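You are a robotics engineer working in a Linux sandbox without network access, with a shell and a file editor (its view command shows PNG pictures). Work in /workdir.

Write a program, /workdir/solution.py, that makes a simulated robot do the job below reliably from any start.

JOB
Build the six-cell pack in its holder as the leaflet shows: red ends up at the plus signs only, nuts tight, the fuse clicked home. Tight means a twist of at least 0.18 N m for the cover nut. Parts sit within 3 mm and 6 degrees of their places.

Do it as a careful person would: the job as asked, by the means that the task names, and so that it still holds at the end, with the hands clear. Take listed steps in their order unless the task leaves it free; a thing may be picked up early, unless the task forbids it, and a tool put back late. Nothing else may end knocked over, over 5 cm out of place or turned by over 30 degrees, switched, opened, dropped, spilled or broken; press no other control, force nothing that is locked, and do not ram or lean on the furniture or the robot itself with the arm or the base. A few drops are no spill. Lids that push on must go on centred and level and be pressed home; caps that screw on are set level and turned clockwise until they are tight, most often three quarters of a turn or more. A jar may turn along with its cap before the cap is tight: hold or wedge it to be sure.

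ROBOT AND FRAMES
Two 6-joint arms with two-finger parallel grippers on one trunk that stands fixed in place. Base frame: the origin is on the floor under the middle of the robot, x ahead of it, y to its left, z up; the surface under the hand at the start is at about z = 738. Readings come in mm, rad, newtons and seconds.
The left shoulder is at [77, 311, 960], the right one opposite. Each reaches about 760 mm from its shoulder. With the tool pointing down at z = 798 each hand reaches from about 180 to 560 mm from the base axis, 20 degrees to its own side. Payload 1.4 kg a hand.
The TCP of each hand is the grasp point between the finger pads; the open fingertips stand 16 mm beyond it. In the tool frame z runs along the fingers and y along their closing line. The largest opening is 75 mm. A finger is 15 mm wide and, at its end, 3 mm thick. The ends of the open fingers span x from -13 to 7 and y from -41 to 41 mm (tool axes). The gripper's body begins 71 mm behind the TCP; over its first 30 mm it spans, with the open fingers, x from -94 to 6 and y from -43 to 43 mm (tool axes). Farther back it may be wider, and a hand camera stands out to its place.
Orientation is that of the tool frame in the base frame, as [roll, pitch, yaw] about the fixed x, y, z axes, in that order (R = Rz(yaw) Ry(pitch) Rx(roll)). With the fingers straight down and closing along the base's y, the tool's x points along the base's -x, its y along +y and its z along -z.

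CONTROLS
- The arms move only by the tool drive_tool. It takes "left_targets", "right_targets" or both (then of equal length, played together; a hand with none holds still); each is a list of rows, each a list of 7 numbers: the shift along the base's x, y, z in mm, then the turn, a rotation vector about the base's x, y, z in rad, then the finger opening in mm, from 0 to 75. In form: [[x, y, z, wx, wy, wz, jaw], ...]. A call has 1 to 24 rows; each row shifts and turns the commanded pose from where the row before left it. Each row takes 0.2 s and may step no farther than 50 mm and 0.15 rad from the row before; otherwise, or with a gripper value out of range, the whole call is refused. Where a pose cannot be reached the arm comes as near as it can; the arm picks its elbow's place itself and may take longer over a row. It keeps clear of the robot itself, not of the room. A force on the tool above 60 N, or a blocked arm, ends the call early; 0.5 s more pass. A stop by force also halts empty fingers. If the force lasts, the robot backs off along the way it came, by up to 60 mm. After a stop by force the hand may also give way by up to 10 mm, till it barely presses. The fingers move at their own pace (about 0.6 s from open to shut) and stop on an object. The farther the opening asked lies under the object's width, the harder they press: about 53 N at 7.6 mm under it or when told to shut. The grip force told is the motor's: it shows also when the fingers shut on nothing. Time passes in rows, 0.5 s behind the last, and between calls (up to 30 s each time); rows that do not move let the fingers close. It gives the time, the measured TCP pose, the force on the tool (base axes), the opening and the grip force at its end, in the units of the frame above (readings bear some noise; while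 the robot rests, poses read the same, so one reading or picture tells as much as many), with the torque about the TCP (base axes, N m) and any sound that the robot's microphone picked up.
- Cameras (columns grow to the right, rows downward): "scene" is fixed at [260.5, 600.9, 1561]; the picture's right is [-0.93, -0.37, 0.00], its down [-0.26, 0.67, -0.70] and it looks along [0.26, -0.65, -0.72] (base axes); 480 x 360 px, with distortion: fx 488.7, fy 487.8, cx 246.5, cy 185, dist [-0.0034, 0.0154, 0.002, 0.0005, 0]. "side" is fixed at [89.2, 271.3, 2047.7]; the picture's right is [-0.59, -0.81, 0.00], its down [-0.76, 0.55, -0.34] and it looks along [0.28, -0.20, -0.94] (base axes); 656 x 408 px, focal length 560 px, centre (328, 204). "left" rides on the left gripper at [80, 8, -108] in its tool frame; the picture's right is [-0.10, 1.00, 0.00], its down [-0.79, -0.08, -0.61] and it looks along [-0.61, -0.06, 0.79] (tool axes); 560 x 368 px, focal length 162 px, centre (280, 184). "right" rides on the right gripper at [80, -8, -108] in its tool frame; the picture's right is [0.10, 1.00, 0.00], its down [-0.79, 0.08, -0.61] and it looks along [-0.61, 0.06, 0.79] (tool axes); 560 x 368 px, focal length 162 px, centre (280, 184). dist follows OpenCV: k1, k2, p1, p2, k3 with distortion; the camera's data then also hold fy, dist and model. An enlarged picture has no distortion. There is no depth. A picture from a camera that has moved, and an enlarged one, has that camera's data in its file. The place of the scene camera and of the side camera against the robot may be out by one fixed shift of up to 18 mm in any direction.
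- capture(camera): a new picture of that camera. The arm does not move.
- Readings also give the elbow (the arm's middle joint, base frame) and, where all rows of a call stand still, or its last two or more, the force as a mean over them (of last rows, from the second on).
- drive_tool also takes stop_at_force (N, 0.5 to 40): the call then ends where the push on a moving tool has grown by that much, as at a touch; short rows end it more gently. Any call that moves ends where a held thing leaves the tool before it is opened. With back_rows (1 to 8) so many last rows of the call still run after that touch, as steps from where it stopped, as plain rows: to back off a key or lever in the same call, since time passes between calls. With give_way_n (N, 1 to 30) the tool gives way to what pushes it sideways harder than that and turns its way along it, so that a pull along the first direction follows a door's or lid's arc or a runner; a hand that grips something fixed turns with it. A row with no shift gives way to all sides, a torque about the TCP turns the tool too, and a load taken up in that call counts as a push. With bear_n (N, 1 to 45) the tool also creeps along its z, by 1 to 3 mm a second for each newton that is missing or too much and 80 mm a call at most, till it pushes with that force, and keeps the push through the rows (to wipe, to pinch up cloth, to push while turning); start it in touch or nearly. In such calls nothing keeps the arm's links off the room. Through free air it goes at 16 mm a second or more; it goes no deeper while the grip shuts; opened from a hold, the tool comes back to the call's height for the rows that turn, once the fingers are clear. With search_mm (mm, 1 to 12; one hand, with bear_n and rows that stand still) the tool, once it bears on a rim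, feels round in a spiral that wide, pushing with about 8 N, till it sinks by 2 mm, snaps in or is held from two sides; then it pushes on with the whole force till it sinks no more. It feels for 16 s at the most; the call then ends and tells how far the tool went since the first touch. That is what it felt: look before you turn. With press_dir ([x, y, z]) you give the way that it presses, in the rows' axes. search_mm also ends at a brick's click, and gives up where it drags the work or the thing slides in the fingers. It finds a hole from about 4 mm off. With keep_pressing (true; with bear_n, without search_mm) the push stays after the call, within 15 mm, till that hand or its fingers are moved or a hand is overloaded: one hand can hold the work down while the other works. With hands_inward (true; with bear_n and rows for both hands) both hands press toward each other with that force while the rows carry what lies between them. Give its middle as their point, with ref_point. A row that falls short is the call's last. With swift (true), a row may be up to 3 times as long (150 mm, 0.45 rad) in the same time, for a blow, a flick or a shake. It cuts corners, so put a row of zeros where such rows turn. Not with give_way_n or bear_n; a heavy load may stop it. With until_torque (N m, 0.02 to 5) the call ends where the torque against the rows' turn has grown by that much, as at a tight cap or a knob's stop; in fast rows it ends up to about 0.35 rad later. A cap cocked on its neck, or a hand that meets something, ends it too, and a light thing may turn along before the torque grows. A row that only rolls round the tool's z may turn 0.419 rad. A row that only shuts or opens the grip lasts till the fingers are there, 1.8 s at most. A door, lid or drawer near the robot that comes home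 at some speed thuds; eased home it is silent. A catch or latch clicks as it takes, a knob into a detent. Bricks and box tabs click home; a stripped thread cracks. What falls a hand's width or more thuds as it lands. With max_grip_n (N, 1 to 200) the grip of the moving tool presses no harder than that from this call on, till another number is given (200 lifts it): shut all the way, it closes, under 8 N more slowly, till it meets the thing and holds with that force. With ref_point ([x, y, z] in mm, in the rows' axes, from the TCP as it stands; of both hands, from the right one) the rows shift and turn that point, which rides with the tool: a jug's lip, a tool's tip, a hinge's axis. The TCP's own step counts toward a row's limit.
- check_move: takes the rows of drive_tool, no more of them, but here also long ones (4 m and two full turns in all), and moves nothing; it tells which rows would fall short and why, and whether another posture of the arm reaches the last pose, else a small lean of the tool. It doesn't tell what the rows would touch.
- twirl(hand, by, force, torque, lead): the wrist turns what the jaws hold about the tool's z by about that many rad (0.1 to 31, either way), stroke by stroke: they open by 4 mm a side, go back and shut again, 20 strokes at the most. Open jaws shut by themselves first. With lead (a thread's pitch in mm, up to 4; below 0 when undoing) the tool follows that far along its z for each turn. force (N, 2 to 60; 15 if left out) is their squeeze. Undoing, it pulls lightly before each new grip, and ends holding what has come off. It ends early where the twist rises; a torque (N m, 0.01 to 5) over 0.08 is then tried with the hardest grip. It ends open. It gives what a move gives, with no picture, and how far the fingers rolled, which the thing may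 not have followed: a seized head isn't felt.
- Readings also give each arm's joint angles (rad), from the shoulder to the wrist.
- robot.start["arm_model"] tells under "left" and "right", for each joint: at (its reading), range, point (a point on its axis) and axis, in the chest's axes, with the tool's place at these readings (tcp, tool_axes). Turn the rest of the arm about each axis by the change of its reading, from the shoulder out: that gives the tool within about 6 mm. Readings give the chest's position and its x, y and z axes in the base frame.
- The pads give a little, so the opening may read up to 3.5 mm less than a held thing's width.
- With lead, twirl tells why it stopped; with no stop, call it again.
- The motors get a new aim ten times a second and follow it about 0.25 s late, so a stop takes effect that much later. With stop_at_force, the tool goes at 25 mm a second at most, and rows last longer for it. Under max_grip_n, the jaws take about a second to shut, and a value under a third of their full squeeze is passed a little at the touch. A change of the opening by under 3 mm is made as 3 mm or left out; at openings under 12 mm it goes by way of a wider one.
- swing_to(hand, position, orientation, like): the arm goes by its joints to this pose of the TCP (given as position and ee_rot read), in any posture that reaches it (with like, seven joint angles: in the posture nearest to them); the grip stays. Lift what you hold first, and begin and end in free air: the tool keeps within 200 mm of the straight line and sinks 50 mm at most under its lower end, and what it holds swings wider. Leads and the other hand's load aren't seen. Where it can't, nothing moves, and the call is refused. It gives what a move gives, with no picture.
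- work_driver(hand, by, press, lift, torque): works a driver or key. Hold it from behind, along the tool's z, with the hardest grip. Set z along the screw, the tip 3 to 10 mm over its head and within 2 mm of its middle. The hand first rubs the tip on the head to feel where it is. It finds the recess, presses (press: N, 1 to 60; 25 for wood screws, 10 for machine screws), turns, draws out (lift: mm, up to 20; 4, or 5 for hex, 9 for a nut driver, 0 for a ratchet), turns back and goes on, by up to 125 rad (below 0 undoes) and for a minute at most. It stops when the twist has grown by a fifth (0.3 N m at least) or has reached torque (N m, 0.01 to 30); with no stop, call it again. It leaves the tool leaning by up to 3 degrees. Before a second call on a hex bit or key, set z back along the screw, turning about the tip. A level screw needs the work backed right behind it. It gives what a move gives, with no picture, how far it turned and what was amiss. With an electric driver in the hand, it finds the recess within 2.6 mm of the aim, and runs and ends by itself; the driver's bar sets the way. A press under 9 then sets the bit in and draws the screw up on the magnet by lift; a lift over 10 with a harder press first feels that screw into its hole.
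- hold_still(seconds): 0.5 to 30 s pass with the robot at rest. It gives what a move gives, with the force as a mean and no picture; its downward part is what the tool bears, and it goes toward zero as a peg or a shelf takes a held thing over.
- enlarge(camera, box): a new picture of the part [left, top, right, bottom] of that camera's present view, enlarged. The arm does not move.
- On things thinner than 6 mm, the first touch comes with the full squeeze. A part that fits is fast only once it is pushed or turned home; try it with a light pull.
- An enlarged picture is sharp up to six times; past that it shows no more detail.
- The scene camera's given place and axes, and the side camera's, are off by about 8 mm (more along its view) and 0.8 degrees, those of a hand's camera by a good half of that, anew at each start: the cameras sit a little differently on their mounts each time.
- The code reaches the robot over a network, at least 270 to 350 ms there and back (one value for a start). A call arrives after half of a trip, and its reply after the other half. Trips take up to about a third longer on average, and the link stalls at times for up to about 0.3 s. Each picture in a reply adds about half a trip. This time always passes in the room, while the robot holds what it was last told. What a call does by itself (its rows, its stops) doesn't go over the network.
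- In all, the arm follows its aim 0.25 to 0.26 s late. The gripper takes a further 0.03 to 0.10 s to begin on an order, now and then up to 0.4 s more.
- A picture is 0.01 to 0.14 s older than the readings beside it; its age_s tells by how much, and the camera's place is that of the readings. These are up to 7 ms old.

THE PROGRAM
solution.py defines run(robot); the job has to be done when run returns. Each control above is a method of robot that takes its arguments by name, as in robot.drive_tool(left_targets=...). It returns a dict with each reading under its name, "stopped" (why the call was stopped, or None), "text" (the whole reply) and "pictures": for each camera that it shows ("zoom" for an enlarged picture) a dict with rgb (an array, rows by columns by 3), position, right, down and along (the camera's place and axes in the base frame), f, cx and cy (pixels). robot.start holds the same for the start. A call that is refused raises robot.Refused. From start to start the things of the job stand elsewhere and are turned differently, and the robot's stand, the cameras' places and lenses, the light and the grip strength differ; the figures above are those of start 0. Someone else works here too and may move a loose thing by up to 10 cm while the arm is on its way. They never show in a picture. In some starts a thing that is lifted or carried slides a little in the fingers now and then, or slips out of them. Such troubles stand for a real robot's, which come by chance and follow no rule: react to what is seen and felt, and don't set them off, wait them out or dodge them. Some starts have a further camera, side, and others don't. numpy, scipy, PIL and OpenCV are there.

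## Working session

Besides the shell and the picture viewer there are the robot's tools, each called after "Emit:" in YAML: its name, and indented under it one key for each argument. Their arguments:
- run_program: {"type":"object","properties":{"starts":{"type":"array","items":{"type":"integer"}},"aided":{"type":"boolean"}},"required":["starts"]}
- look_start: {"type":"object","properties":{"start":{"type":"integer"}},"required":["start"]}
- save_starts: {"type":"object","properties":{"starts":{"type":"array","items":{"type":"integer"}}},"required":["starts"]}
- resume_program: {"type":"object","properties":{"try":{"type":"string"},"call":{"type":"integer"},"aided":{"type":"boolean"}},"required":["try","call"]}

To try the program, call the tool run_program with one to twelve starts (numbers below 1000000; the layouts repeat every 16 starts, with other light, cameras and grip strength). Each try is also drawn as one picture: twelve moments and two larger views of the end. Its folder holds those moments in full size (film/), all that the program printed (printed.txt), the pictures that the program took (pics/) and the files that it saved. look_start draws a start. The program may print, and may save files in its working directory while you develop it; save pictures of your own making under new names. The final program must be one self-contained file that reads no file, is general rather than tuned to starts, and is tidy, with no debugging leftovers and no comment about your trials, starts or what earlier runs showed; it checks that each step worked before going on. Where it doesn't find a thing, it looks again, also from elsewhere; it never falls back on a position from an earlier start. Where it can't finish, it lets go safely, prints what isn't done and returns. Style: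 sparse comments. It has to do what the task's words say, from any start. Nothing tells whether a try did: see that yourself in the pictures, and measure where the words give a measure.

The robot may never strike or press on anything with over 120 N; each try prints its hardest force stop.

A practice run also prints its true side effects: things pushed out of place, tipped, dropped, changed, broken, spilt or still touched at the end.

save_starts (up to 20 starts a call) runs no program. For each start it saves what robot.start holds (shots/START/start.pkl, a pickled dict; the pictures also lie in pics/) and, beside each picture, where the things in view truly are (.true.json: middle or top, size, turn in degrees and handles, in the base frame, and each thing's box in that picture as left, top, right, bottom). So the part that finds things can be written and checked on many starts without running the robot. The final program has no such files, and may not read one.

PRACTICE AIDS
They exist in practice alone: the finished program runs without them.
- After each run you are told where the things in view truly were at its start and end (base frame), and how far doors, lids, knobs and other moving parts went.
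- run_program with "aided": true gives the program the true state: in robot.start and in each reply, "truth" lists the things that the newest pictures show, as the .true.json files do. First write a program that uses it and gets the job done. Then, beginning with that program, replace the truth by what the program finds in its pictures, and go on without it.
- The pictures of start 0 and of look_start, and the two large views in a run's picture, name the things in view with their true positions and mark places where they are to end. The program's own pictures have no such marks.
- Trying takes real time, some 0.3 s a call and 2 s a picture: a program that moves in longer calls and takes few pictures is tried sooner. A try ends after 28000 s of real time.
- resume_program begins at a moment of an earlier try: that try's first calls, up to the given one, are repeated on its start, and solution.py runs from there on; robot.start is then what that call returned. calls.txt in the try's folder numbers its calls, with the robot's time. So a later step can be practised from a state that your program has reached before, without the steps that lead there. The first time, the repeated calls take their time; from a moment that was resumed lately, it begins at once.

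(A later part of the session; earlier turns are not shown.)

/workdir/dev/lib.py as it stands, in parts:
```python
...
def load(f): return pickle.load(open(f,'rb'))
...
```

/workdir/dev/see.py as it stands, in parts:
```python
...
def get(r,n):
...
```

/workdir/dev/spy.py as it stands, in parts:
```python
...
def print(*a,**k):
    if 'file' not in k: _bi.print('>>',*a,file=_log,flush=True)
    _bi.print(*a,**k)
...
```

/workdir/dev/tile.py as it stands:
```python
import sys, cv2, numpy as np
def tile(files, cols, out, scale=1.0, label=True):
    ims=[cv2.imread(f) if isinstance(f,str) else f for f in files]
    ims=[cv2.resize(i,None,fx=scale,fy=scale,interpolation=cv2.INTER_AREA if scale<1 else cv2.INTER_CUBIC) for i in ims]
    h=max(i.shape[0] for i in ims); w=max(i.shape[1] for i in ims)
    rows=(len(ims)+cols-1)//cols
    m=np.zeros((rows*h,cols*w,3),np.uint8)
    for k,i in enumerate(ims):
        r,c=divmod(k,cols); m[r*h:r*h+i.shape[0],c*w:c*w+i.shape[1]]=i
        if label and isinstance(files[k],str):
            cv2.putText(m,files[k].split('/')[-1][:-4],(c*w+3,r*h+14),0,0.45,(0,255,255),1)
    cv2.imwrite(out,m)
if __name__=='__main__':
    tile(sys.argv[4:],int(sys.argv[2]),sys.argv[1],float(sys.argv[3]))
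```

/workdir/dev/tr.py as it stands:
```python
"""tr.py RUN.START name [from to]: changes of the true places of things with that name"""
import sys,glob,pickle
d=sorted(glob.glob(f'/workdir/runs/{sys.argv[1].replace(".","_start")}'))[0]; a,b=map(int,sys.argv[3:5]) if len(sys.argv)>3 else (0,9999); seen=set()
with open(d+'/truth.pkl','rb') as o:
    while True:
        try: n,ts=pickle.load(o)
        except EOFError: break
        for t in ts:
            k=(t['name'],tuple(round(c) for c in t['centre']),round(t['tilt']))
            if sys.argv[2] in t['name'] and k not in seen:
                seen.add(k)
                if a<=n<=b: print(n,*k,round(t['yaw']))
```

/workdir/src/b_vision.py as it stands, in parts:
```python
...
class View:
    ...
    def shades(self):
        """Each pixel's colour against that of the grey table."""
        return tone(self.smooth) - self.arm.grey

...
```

```bash
cd /workdir && cat dev/see.py | head -40; python dev/see.py 031.10 3 0.9 120 123 158 && cp out/a.png out/a1.png && python dev/see.py 031.13 3 0.9 103 105 133 && cp out/a.png out/a2.png && python dev/see.py 031.14 3 0.9 125 128 128p && cp out/a.png out/a3.png && python -c "
import cv2,numpy as np
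cv2.imwrite('out/b.png',np.vstack([cv2.imread(f'out/a{i}.png') for i in (1,2,3)]))"
```

```text
"""see.py RUN cols scale n1 n2 ... : tiles the pictures of a run with their fits"""
from lib import *
def run_dir(r): return sorted(glob.glob(f'/workdir/runs/{r.replace(".","_start")}*'))[0]
def get(r,n):
    d=load(f'{run_dir(r)}/v/{n:04d}.pkl'); d['rgb']=cv2.imread(f'{run_dir(r)}/v/{n:04d}.png')[:,:,::-1].copy()
    v=View(d,d['T']); v.arm=type('A',(),dict(width=d['width'],grey=d.get('grey',tone(np.median(d['rgb'],axis=(0,1)))))); v.tool=d['tool']; v.d=d; v.fits=[]
    f=f'{run_dir(r)}/v/{n:04d}.fits'
    if os.path.exists(f):
        with open(f,'rb') as o:
            while True:
                try: v.fits.append(pickle.load(o))
                except EOFError: break
    def shp(s): return globals()[s] if s in globals() else fingers(d['width']) if s=='shape4' else HOLDER+CASE
    for x in v.fits: x['shape']=shp(x['shape']); x['others']=[(shp(s),T,g) for s,T,g in x['others']]
    return v
if __name__=='__main__':
    os.path.exists('/workdir/out/a.png') and os.remove('/workdir/out/a.png')
    r,cols,k=sys.argv[1],int(sys.argv[2]),float(sys.argv[3]); ims=[]
    for n in sys.argv[4:]:
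        plain=n.endswith('p'); v=get(r,int(n.rstrip('p'))); im=cv2.resize(v.rgb[:,:,::-1],None,fx=k,fy=k,interpolation=cv2.INTER_CUBIC)
        for x in ([] if plain else v.fits): im=overlay(v,[(x['shape'],x['T'])],k,x['others'],im)
        im=np.ascontiguousarray(im[::-1,::-1]); cv2.putText(im,n,(4,16),0,0.55,(0,255,255),1); ims.append(im)
    while len(ims)%cols: ims.append(0*ims[0])
    cv2.imwrite('/workdir/out/a.png',np.vstack([np.hstack(ims[i:i+cols]) for i in range(0,len(ims),cols)]))
```

View /workdir/out/b.png

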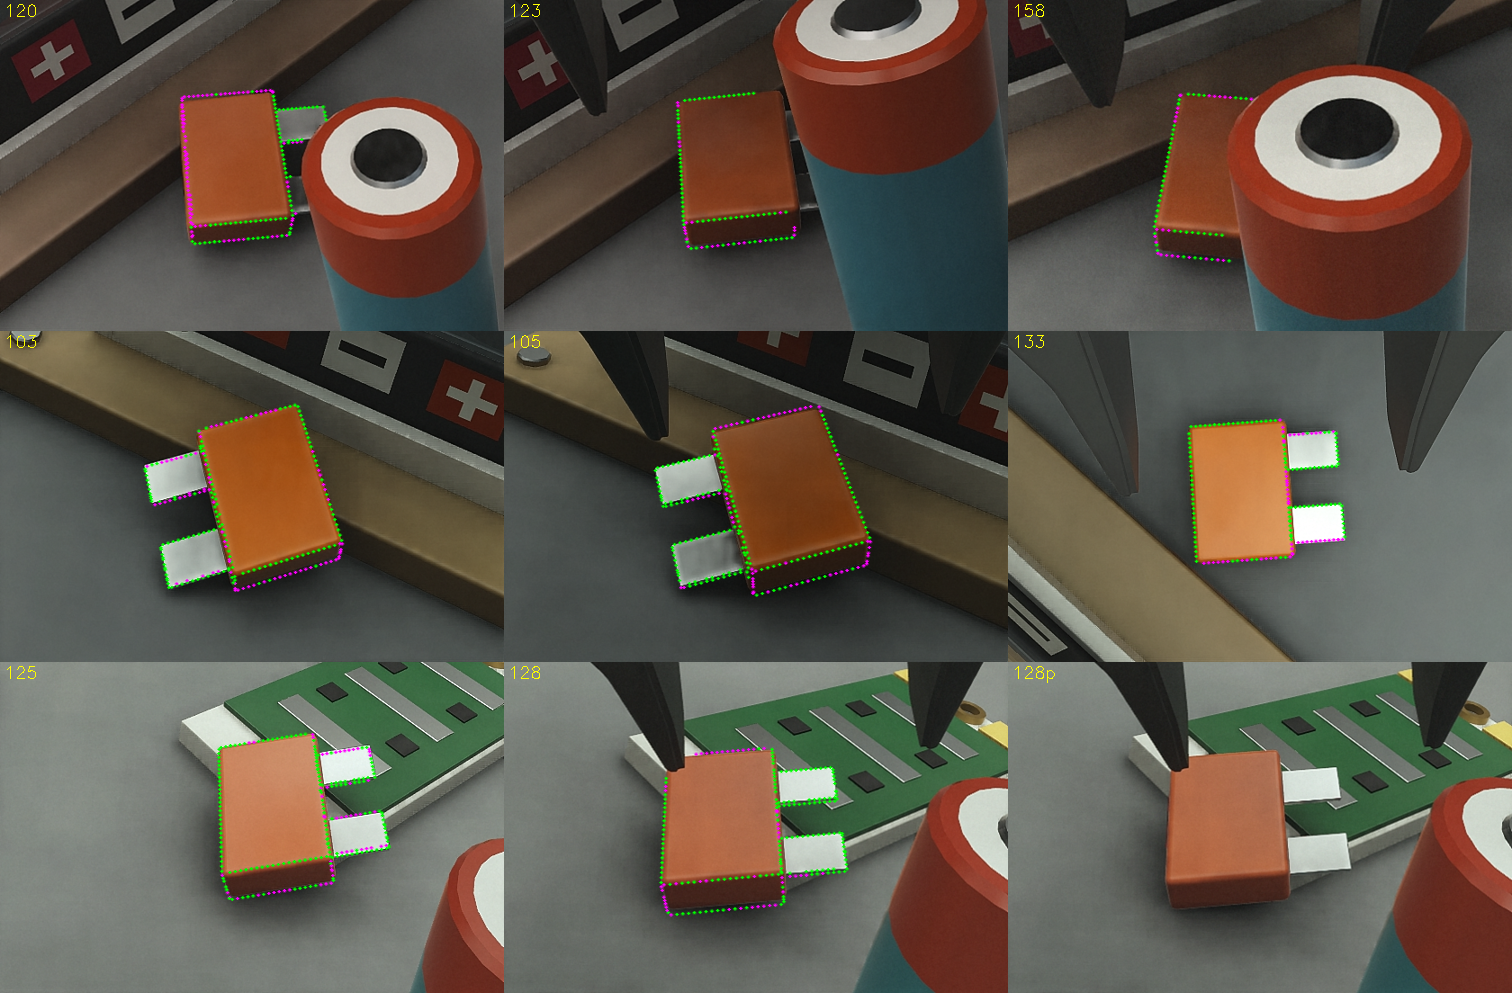

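```bash
cd /workdir && python dev/tr.py 031.3 cover | grep -v nut | head -20; grep -nE "PICK|>>|grip 0|NOTE|SURVEY|   cover|STOPOVER|sight\S* COVER" runs/031_start3/log.txt | cut -c1-190 | head -50
```

```text
1 pack cover (457, -262, 763) 0 76
51 pack cover (457, -264, 764) 0 76
52 pack cover (444, -265, 791) 3 77
54 pack cover (570, -298, 767) 162 74
55 pack cover (580, -298, 762) 153 86
39:SURVEY 8.5s table 732.1 
50:      cover [ 465.4 -255.2  732.4] [ 0.  -0.2 77.3] 
56:PICK cover right ease 2.06 w32.7 sw0 x0 from [ 457.8 -253.8  798.3] y-13 t55 to [525.   70.5 837.4] y-1 t55
58:  @44 sight<pick COVER s0.92 n480 [ 462.1 -261.1  730.4] [ 0.2  0.6 76.8] moved[-3.3 -5.9 -2. ] 0.1s
60:  @46 sight<pick COVER s0.84 n485 [ 462.  -260.6  729.3] [ 0.3  0.8 76.8] moved[-0.1  0.5 -1. ] 0.1s
65:#51 r pick<fetch grip 0 F[0 0 1] M[-0.08 -0.01  0.01] w31.8/58
67:  @53 sight_held<pick COVER s0.69 n325 [ 450.5 -263.2  757.5] [ 2.1  1.7 77.1] moved[-0.1 -0.  -2.1] 0.1s
68:  @53 sight_held<pick COVER s0.69 n325 [ 450.5 -263.1  757.5] [ 2.1  1.7 77.2] moved[-25.7   5.9  -5.7] 0.2s
69:   NOTE 54 stopped in row 4 (right hand): the held thing left the tool; the commanded pose is now the measured one
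71:>> cover: stopped in row 4 (right hand): the held thing left the tool; the commanded pose is now the measured one
88:SURVEY 63.0s table 732.1 
103:>> cover: no cover is to be seen
118:SURVEY 68.3s table 732.1 
133:>> cover: no cover is to be seen
144:SURVEY 14.2s table 732.1 
159:      cover [535.7  47.  760.7] [90.   0.2 85.1]
160:STOPOVER left ease 0.99 w32.7 sw0 x0 from [592.2  42.1 767.3] y-5 t30 to [ 314.1 -171.4  767.3] y-65 t30 2.2s
161:PICK cover left ease 0.99 w32.7 sw0 x0 from [592.2  42.1 767.3] y-5 t30 to [ 314.1 -171.4  767.3] y-65 t30
164:  @172 sight<pick COVER s0.65 n169 [532.8  61.  760.4] [90.2  0.2 84.9] moved[-2.9 14.  -0.3] 0.1s
167:  @175 sight<pick COVER s0.53 n129 [530.7  63.8 758.2] [90.4  0.2 85.2] moved[-2.   2.9 -2.2] 0.1s
172:#180 l pick<fetch grip 0 F[-2  1  0] M[-0.03  0.02  0.04] w0.0/44
175:>> cover: the fingers missed the cover
186:SURVEY 13.3s table 732.1 
201:      cover [535.3  46.  760.6] [90.1 -0.  85.3]
202:STOPOVER left ease 0.77 w32.7 sw0 x0 from [591.9  41.4 767.1] y-5 t30 to [ 314.3 -171.3  767.1] y-65 t30 2.0s
203:PICK cover left ease 0.77 w32.7 sw0 x0 from [591.9  41.4 767.1] y-5 t30 to [ 314.3 -171.3  767.1] y-65 t30
206:  @205 sight<pick COVER s0.74 n181 [531.2  66.1 760.2] [90.1 -0.  85.1] moved[-4.2 20.1 -0.4] 0.1s
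211:  @210 sight<pick COVER s0.55 n136 [529.5  62.2 759.9] [90.1  0.1 85.4] moved[-1.7 -3.9 -0.3] 0.1s
216:#215 l pick<fetch grip 0 F[-2  2  0] M[-0.02  0.02 -0.01] w0.0/43
219:>> cover: the fingers missed the cover
234:SURVEY 61.9s table 732.1 
249:      cover [533.6  73.6 761.8] [90.1  0.  85.5]
250:STOPOVER None 2.1s
251:>> cover: no hand can take the cover as it lies
252:>> Stopping: the cover could not be fitted.
255:>> Not done: cover, fuse
```

```bash
cd /workdir && ls runs/031_start3/ runs/031_start3/film | head -40; ls runs/031_start3/v | grep png | tr '\n' ' '; sed -n 66,72p runs/031_start3/log.txt | cut -c1-200
```

```text
runs/031_start3/:
calls.txt
film
film.png
log.txt
pics
printed.txt
rows.pkl
solution.py
start.pkl
state0.pkl
truth.pkl
v

runs/031_start3/film:
00_0s.png
01_16s.png
02_44s.png
03_65s.png
04_92s.png
05_118s.png
06_154s.png
07_239s.png
08_343s.png
09_411s.png
10_523s.png
11_597s.png
0008.png 0014.png 0016.png 0019.png 0021.png 0023.png 0026.png 0028.png 0030.png 0033.png 0035.png 0037.png 0040.png 0042.png 0044.png 0046.png 0053.png 0059.png 0060.png 0069.png 0075.png 0083.png 0089.png 0097.png 0103.png 0107.png 0108.png 0116.png 0122.png 0130.png 0136.png 0144.png 0150.png 0154.png 0155.png 0163.png 0169.png 0172.png 0175.png 0186.png 0187.png 0196.png 0202.png 0205.png 0210.png 0221.png 0222.png 0231.png 0237.png 0245.png 0251.png 0259.png 0265.png #52 r pick<fetch n5 [ 454.9 -258.   835.3] y-13 t55 miss[-8.7 -0.6 -9.4] F[ 1  0 -2] M[ 0.   -0.04 -0.06] w31.8/58 
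  @53 sight_held<pick COVER s0.69 n325 [ 450.5 -263.2  757.5] [ 2.1  1.7 77.1] moved[-0.1 -0.  -2.1] 0.1s
  @53 sight_held<pick COVER s0.69 n325 [ 450.5 -263.1  757.5] [ 2.1  1.7 77.2] moved[-25.7   5.9  -5.7] 0.2s
   NOTE 54 stopped in row 4 (right hand): the held thing left the tool; the commanded pose is now the measured one
#54 r cross<travel n23 [527.3  71.6 924.1] y-1 t55 miss[ -76.5 -329.3   -3.2] F[ 0  0 -2] M[-0.03 -0.08 -0.08] w0.0/43 
>> cover: stopped in row 4 (right hand): the held thing left the tool; the commanded pose is now the measured one
#55 r let_go<withdraw grip 12 F[-1  0  0] M[-0.01  0.02  0.  ] w12.0/0
```

```bash
cd /workdir && python dev/see.py 031.3 2 0.5 69p 75p 97p 103p
```

```text
(no output)
```

View /workdir/out/a.png

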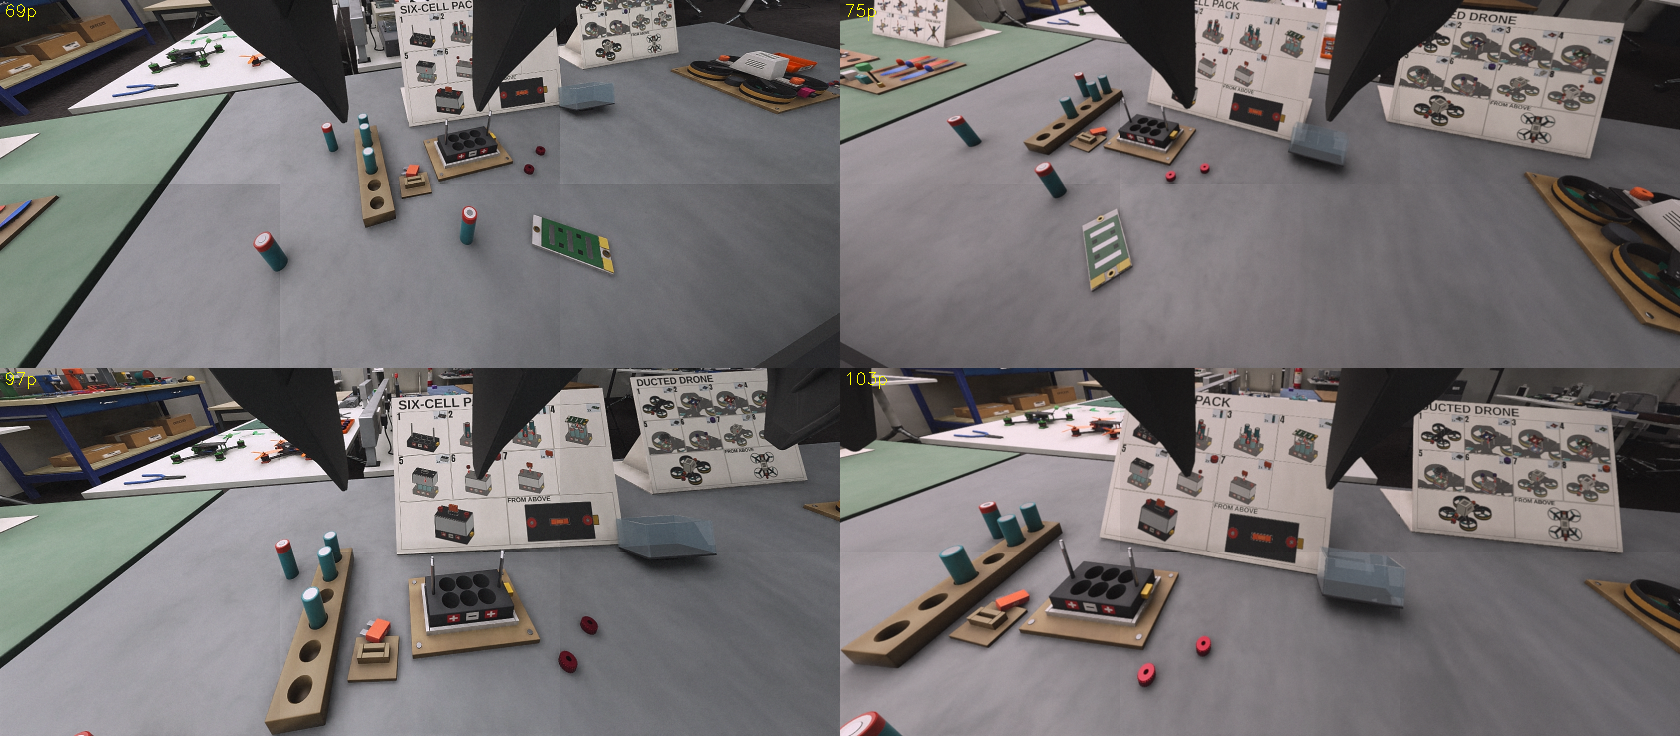

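```bash
cd /workdir && cat dev/det.py dev/lib.py | head -90; python - <<'E'
import json,glob
for n in range(16):
    f=sorted(glob.glob(f'/workdir/shots/{n}/pics/*scene*.true.json'))
    if not f: continue
    d=json.load(open(f[0])); d=d if isinstance(d,list) else d.get('things',d)
    if n==0: print(d[0])
    print(n,[(t['name'],t.get('tilt_deg',t.get('tilt'))) for t in d if 'nut' in t['name'] or 'fuse' in t['name']])
E
```

```text
from see import *
src=open('/workdir/dev/spy.py').read(); exec(src[src.index('def show('):src.index('class _Robot')])
class A: width=75.0
V='-v' in sys.argv
_t=Scene.proof
def proof(self,views,t):
    s=_t(self,views,t); t.sure=s; LOG.append((s,t))
    if V and s>0.1: print('      ',t.kind.name,round(s,2),show(t.T))
    return s
Scene.proof=proof; ims=[]
for r in [x for x in sys.argv[1:] if x[0]!='-']:
    t0=time.time(); sc=Scene(); H=None; LOG=[]; vs=[]
    for n in (11,20):
        v=get(r,n)
        p=next(Scene().search([v],PACK,0.6),None)
        if p is None: print(r,n,'NO PACK'); continue
        if H is None: H=flat(p.T[:3,3],heading(p.T[:3,0])); sc.built=[Thing(PACK_HOLDER,H),Thing(CELL_CASE,H)]; sc.table=H[2,3]-PLATE
        D=H@inv(p.T); v.T=D@v.T; v.tool=D@v.tool; vs.append(v)
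    t1=time.time(); sc.take_stock(vs)
    print(r,'%.0fs'%(time.time()-t0),'%.0f'%(t1-t0),'lack',{k.name:sc.lacking(k) for k in STOCK if sc.lacking(k)},' '.join(f"{t.kind.name[::4]}{100*t.sure:.0f}" for t in sc.loose),'| rej',[(t.kind.name[:6],round(float(s),2)) for s,t in LOG if t not in sc.loose and s>0.4 and t.kind is not PACK and all(norm(t.middle-u.middle)>25 for u in sc.loose)])
    for t in sc.loose:
        if abs(t.T[2,2])<0.99 and (t.kind is not PLUG_FUSE or abs(t.T[2,1])<0.99): print('    ',t.kind.name,show(shifted(t.T,-EZ*sc.table)))
    im=overlay(v,[(t.kind.shape,t.T) for t in sc.loose],1)[::-1,::-1]; ims.append(im[100:650,250:1150])
while len(ims)%2: ims.append(0*ims[0])
cv2.imwrite('/workdir/out/a.png',np.vstack([np.hstack(ims[i:i+2]) for i in range(0,len(ims),2)]))
import glob, pickle, json, sys, os, time
os.environ['OMP_NUM_THREADS']=os.environ['OPENBLAS_NUM_THREADS']='1'
for _f in sorted(glob.glob('/workdir/src/[a-y]_*.py')):
    exec(compile(open(_f).read(), _f, 'exec'))
np.set_printoptions(precision=2, suppress=True, linewidth=200)
from tile import tile
def load(f): return pickle.load(open(f,'rb'))
def campose(p):
    U,_,V=np.linalg.svd(np.c_[p['right'],p['down'],p['along']]); return pose(p['position'],U@V)
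def overlay(view, items, k=2, others=(), img=None):
    im=cv2.resize(view.rgb[:,:,::-1],None,fx=k,fy=k,interpolation=cv2.INTER_CUBIC) if img is None else img
    for shape,T in items:
        o=Outline(view,shape,T,others)
        if not len(o.uv): continue
        off,w=o.candidates(view,2.5); good=((abs(off)<1)&(w>0.3)).any(1)
        for uv,g in zip(o.uv,good):
            cv2.circle(im,tuple(int(round(16*((c+0.5)*k-0.5))) for c in uv),16,(0,255,0) if g else (255,0,255),-1,cv2.LINE_AA,4)
    return im
def bundle(make, dims, items, fixed=(), rounds=3, cov=None, wprior=0.05):
    """items: list of [view, T, others]; adjusts dims jointly with the poses"""
    names=[n for n in dims if n not in fixed]
    for it in range(rounds):
        shape=make(**dims); H=np.eye(len(names))*wprior; g=np.zeros(len(names)); shapes={}
        for n in names:
            for e in (0.002,-0.002):
                s=make(**{**dims,n:dims[n]+e})
                if len(next(shape_edges(s,np.array([100.,50,100]))))==len(next(shape_edges(shape,np.array([100.,50,100])))): shapes[n]=(s,e); break
        sc=[]
        for item in items:
            view,T,others=item[:3]; c=item[3] if len(item)>3 else spread(20,10)
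            f=refine([view],shape,T,c,others,(4,2.5)); item[1]=T=f.T; sc.append(f.score)
            o=Outline(view,shape,T,others); sp=5 if it<rounds-2 else 3
            off,w=o.candidates(view,sp); wd=2.5 if it<rounds-2 else 1.0
            w=w/(1+(off/wd)**2)**2; b=w.argmax(1); r=np.arange(len(b)); off=off[r,b]; w=w[r,b]
            J=np.einsum('nk,nkj->nj',o.normal,pixel_slopes(view,T,o.points)); eye=apply(inv(T),view.T[:3,3])
            D=np.array([((view.project(apply(T,next(shape_edges(shapes[n][0],eye))[o.index]))-o.uv)*o.normal).sum(1)/shapes[n][1] for n in names]).T
            A=J.T@(J*w[:,None])+np.linalg.inv(c); B=J.T@(D*w[:,None]); Ai=np.linalg.inv(A)
            H+=D.T@(D*w[:,None])-B.T@Ai@B; g+=D.T@(w*off)-B.T@Ai@(J.T@(w*off))
        d=np.linalg.solve(H,g)
        for n,x in zip(names,d): dims[n]+=x
        print('round',it,'score',np.mean(sc).round(3),'step',abs(d).max().round(3))
    print({n:(round(float(dims[n]),2),round(float(s),2)) for n,s in zip(names,np.sqrt(np.diag(np.linalg.inv(H))))})
    return dims
{'name': 'round cell', 'centre': [355.0, 91.0, 773.0], 'size': [21.0, 21.0, 70.0], 'yaw': 73.0, 'tilt': 0, 'foot_top_z': [738.0, 808.0], 'box': [290, 264, 304, 294]}
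0 [('cover nut', 0), ('cover nut', 0), ('plug-in fuse', 90), ('fuse block', 0)]
1 [('cover nut', 0), ('cover nut', 0), ('plug-in fuse', 90), ('fuse block', 0)]
2 [('cover nut', 0), ('cover nut', 0), ('plug-in fuse', 90), ('fuse block', 0)]
3 [('cover nut', 0), ('cover nut', 0), ('plug-in fuse', 84), ('fuse block', 0)]
4 [('cover nut', 0), ('cover nut', 0), ('plug-in fuse', 90), ('fuse block', 0)]
7 [('cover nut', 0), ('cover nut', 0), ('plug-in fuse', 90), ('fuse block', 0), ('thumb nut', 0)]
8 [('cover nut', 0), ('cover nut', 0), ('plug-in fuse', 90)]
9 [('cover nut', 0), ('cover nut', 0), ('plug-in fuse', 90), ('fuse block', 0)]
10 [('cover nut', 0), ('cover nut', 0), ('plug-in fuse', 81), ('fuse block', 0)]
11 [('cover nut', 0), ('cover nut', 0), ('plug-in fuse', 90), ('fuse block', 0)]
13 [('cover nut', 0), ('cover nut', 0), ('plug-in fuse', 73), ('fuse block', 0)]
14 [('cover nut', 0), ('cover nut', 0), ('plug-in fuse', 108), ('fuse block', 0)]
15 [('cover nut', 0), ('cover nut', 0), ('plug-in fuse', 90)]
```

```bash
cd /workdir/dev && ls ../runs/031_start14/v | grep png | tail -12 | tr '\n' ' '; cat > cues.py <<'E'
from see import *
ims=[]
for r,n in [('031.3',69),('031.3',103),('031.14',int(sys.argv[1])),('026.1',11),('026.5',20),('026.9',11)]:
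    v=get(r,n); im=v.rgb[:,:,::-1].copy()
    for cue,col in (((-7,0,7),(255,0,0)),((1.1,1.1,1.1),(0,255,255)),((2.2,-1.5,-0.7),(255,0,255))):
        m=cv2.morphologyEx((v.shades@np.float32(cue)>1).astype(np.uint8),cv2.MORPH_OPEN,np.ones((3,3)))>0
        im[m]=0.4*im[m]+0.6*np.array(col)
    ims.append(cv2.resize(im[::-1,::-1][100:650,250:1350],None,fx=0.7,fy=0.7,interpolation=cv2.INTER_AREA))
cv2.imwrite('/workdir/out/a.png',np.vstack([np.hstack(ims[i:i+2]) for i in range(0,len(ims),2)]))
E
python - <<'E'
import glob,cv2
print([f[-8:-4] for f in sorted(glob.glob('/workdir/runs/031_start14/v/*.png')) if cv2.imread(f).shape[1]>1000])
E
```

```text
0306.png 0312.png 0320.png 0326.png 0331.png 0332.png 0340.png 0346.png 0354.png 0360.png 0368.png 0374.png ['0008', '0014', '0042', '0148', '0154', '0162', '0168', '0176', '0182', '0196', '0202', '0210', '0216', '0224', '0230', '0244', '0250', '0258', '0264', '0272', '0278', '0292', '0298', '0306', '0312', '0320', '0326', '0340', '0346', '0354', '0360', '0368', '0374']
```

```bash
cd /workdir/dev && python cues.py 176
```

```text
(no output)
```

View /workdir/out/a.png

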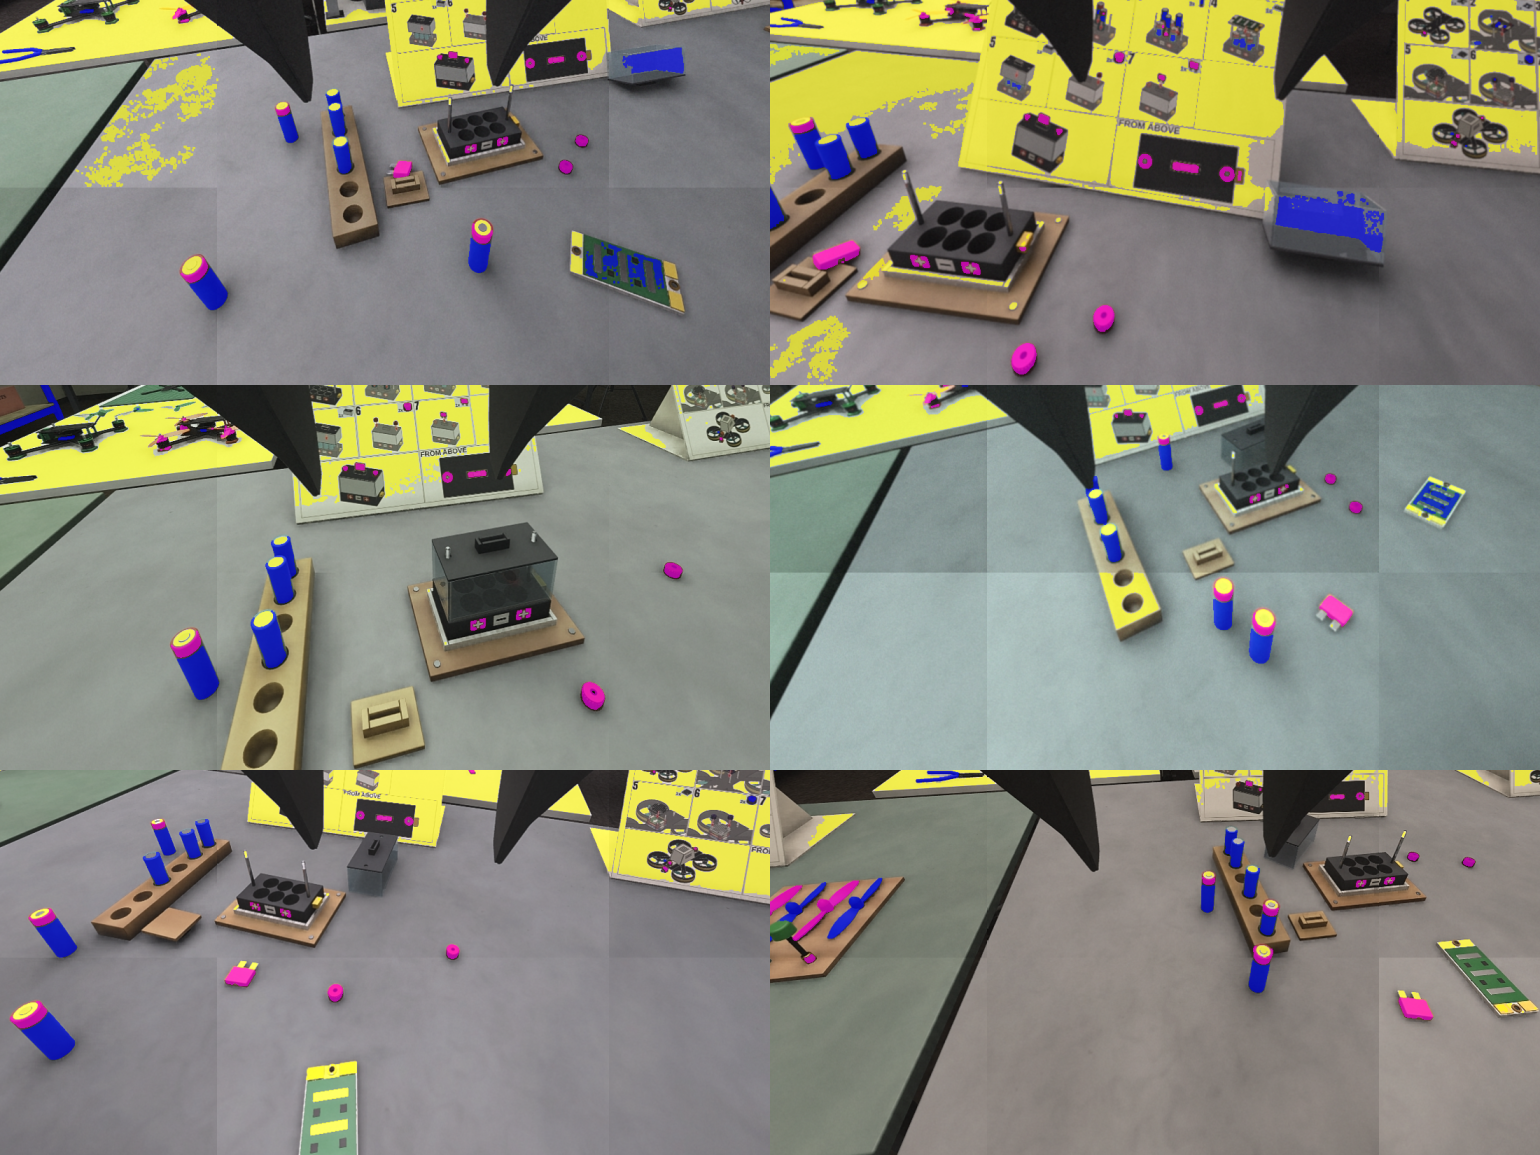

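```bash
cd /workdir && cp -r src src_031 && cat dev/ed.py && cat src/a_geom.py | sed -n 1,135p
```

```text
def ed(name,*pairs):
    import glob
    f=glob.glob(f'/workdir/src/{name}_*.py')[0] if len(name)==1 else '/workdir/'+name; s=open(f).read()
    for a,b in zip(pairs[::2],pairs[1::2]):
        if isinstance(a,tuple):
            i=s.index(a[0]); j=s.index(a[1],i+1) if a[1] else len(s); s=s[:i]+b+s[j:]
        else:
            assert s.count(a)==1,(s.count(a),a); s=s.replace(a,b)
    open(f,'w').write(s)
"""Builds the six-cell pack: cells, contact board, cover, nuts, fuse."""
import collections
import contextlib
import functools
import itertools
import operator
import re

import cv2
import numpy as np
from scipy.optimize import least_squares
from scipy.spatial import ConvexHull
from scipy.spatial.transform import Rotation

# ---------------------------------------------------------------- geometry

EX, EY, EZ = np.eye(3)
inv, norm = np.linalg.inv, np.linalg.norm
rad = np.radians
FIRST = operator.itemgetter(0)


def unit(v):
    return v / np.maximum(norm(v, axis=-1, keepdims=True), 1e-9)


def rot(v):
    return Rotation.from_rotvec(v).as_matrix()


def rotvec(R):
    return Rotation.from_matrix(R[:3, :3]).as_rotvec()


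def pose(p=(0, 0, 0), R=np.eye(3)):
    T = np.eye(4)
    T[:3, :3], T[:3, 3] = R, p
    return T


def flat(p, yaw=0.0):
    return pose(p, rot(EZ * yaw))


def apply(T, X):
    return np.asarray(X, float) @ T[:3, :3].T + T[:3, 3]


def twist(v):
    return pose(v[:3], rot(v[3:]))


def untwist(T):
    return np.r_[T[:3, 3], rotvec(T)]


def shifted(T, d):
    return pose(T[:3, 3] + d, T[:3, :3])


def turned(T, v, about):
    return pose(about + rot(v) @ (T[:3, 3] - about), rot(v) @ T[:3, :3])


def between(a, b):
    """The shortest rotation vector that takes direction a to direction b."""
    c = np.cross(a, b)
    return unit(c) * np.arctan2(norm(c), a @ b)


def wrap(a, period=2 * np.pi):
    return (a + period / 2) % period - period / 2


def heading(v):
    return np.arctan2(v[1], v[0])


def tool(p, yaw, tilt):
    """Fingers closing level, leaning by tilt toward the heading yaw."""
    return pose(p, rot(EZ * yaw) @ rot(-EY * tilt) @ np.diag([-1.0, 1.0, -1.0]))


# -------------------------------------------------------------- kinematics

SIDE = {"left": 1.0, "right": -1.0}
Q_LOW = np.array([-2.58, -1.535, 0.55, -1.535, 0.035, -2.059])
Q_HIGH = np.array([3.01, 2.059, 3.054, 1.535, 3.106, 2.059])
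FLANGE = pose((-44, 0, -166.3), np.diag([-1.0, 1.0, -1.0]))


def links(hand, q):
    s, a = SIDE[hand], q - np.pi / 2
    steps = [((60, 300 * s, 960), -s * q[0] * EZ), ((20, 0, 0), q[1] * EY), ((0, 0, 264), a[2] * EY),
             ((245, 0, 60), a[3] * EY), ((0, 0, -74), s * a[4] * EX), ((0, 0, 0), s * q[5] * EZ)]
    turns = rot([v for _, v in steps])
    frames = [pose(p, R) for (p, _), R in zip(steps, turns)] + [FLANGE]
    return list(itertools.accumulate(frames, np.matmul))


def forward(hand, q):
    return links(hand, q)[-1]


def levers(hand, q):
    """Takes a force and torque at the tool (N, N m) to the torques in the joints."""
    frames, s = np.array(links(hand, q)), SIDE[hand]
    axes = np.einsum("nij,nj->ni", frames[:6, :3, :3], (-s * EZ, EY, EY, EY, s * EX, s * EZ))
    return np.c_[np.cross(axes, frames[6, :3, 3] - frames[:6, :3, 3]) / 1000, axes]


def joints(hand, T):
    s, fore = SIDE[hand], np.hypot(245, 60)
    wrist = T[:3, 3] - 166.3 * T[:3, 2] - 44 * T[:3, 0] - (60, 300 * s, 960)
    azimuth = heading(wrist)
    wrist, x, z = np.array([wrist, T[:3, 0], T[:3, 2]]) @ rot(EZ * azimuth)
    pitch, lean = np.arctan2(-z[0], -z[2]), np.arcsin(np.clip(z[1], -1, 1))
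    out, up = wrist[0] + 74 * np.sin(pitch) - 20, wrist[2] + 74 * np.cos(pitch)
    span = np.hypot(out, up)
    if not 60 < span < 264 + fore:
        return None
    shoulder = np.arctan2(out, up) - np.arccos((264**2 + span**2 - fore**2) / (2 * 264 * span))
    elbow = np.pi - np.arccos((264**2 + fore**2 - span**2) / (2 * 264 * fore)) + np.arctan2(60, 245)
    x = x @ rot(EY * pitch) @ rot(EX * lean)
    return np.array([-s * azimuth, shoulder, elbow, pitch - shoulder - elbow + np.pi,
                     np.pi / 2 + s * lean, s * heading(-x)])


def leeway(hand, T):
    """How far (rad) the tightest joint is from its end at this pose."""
    q = joints(hand, T)
    return -1.0 if q is None else min((q - Q_LOW).min(), (Q_HIGH - q).min())
```

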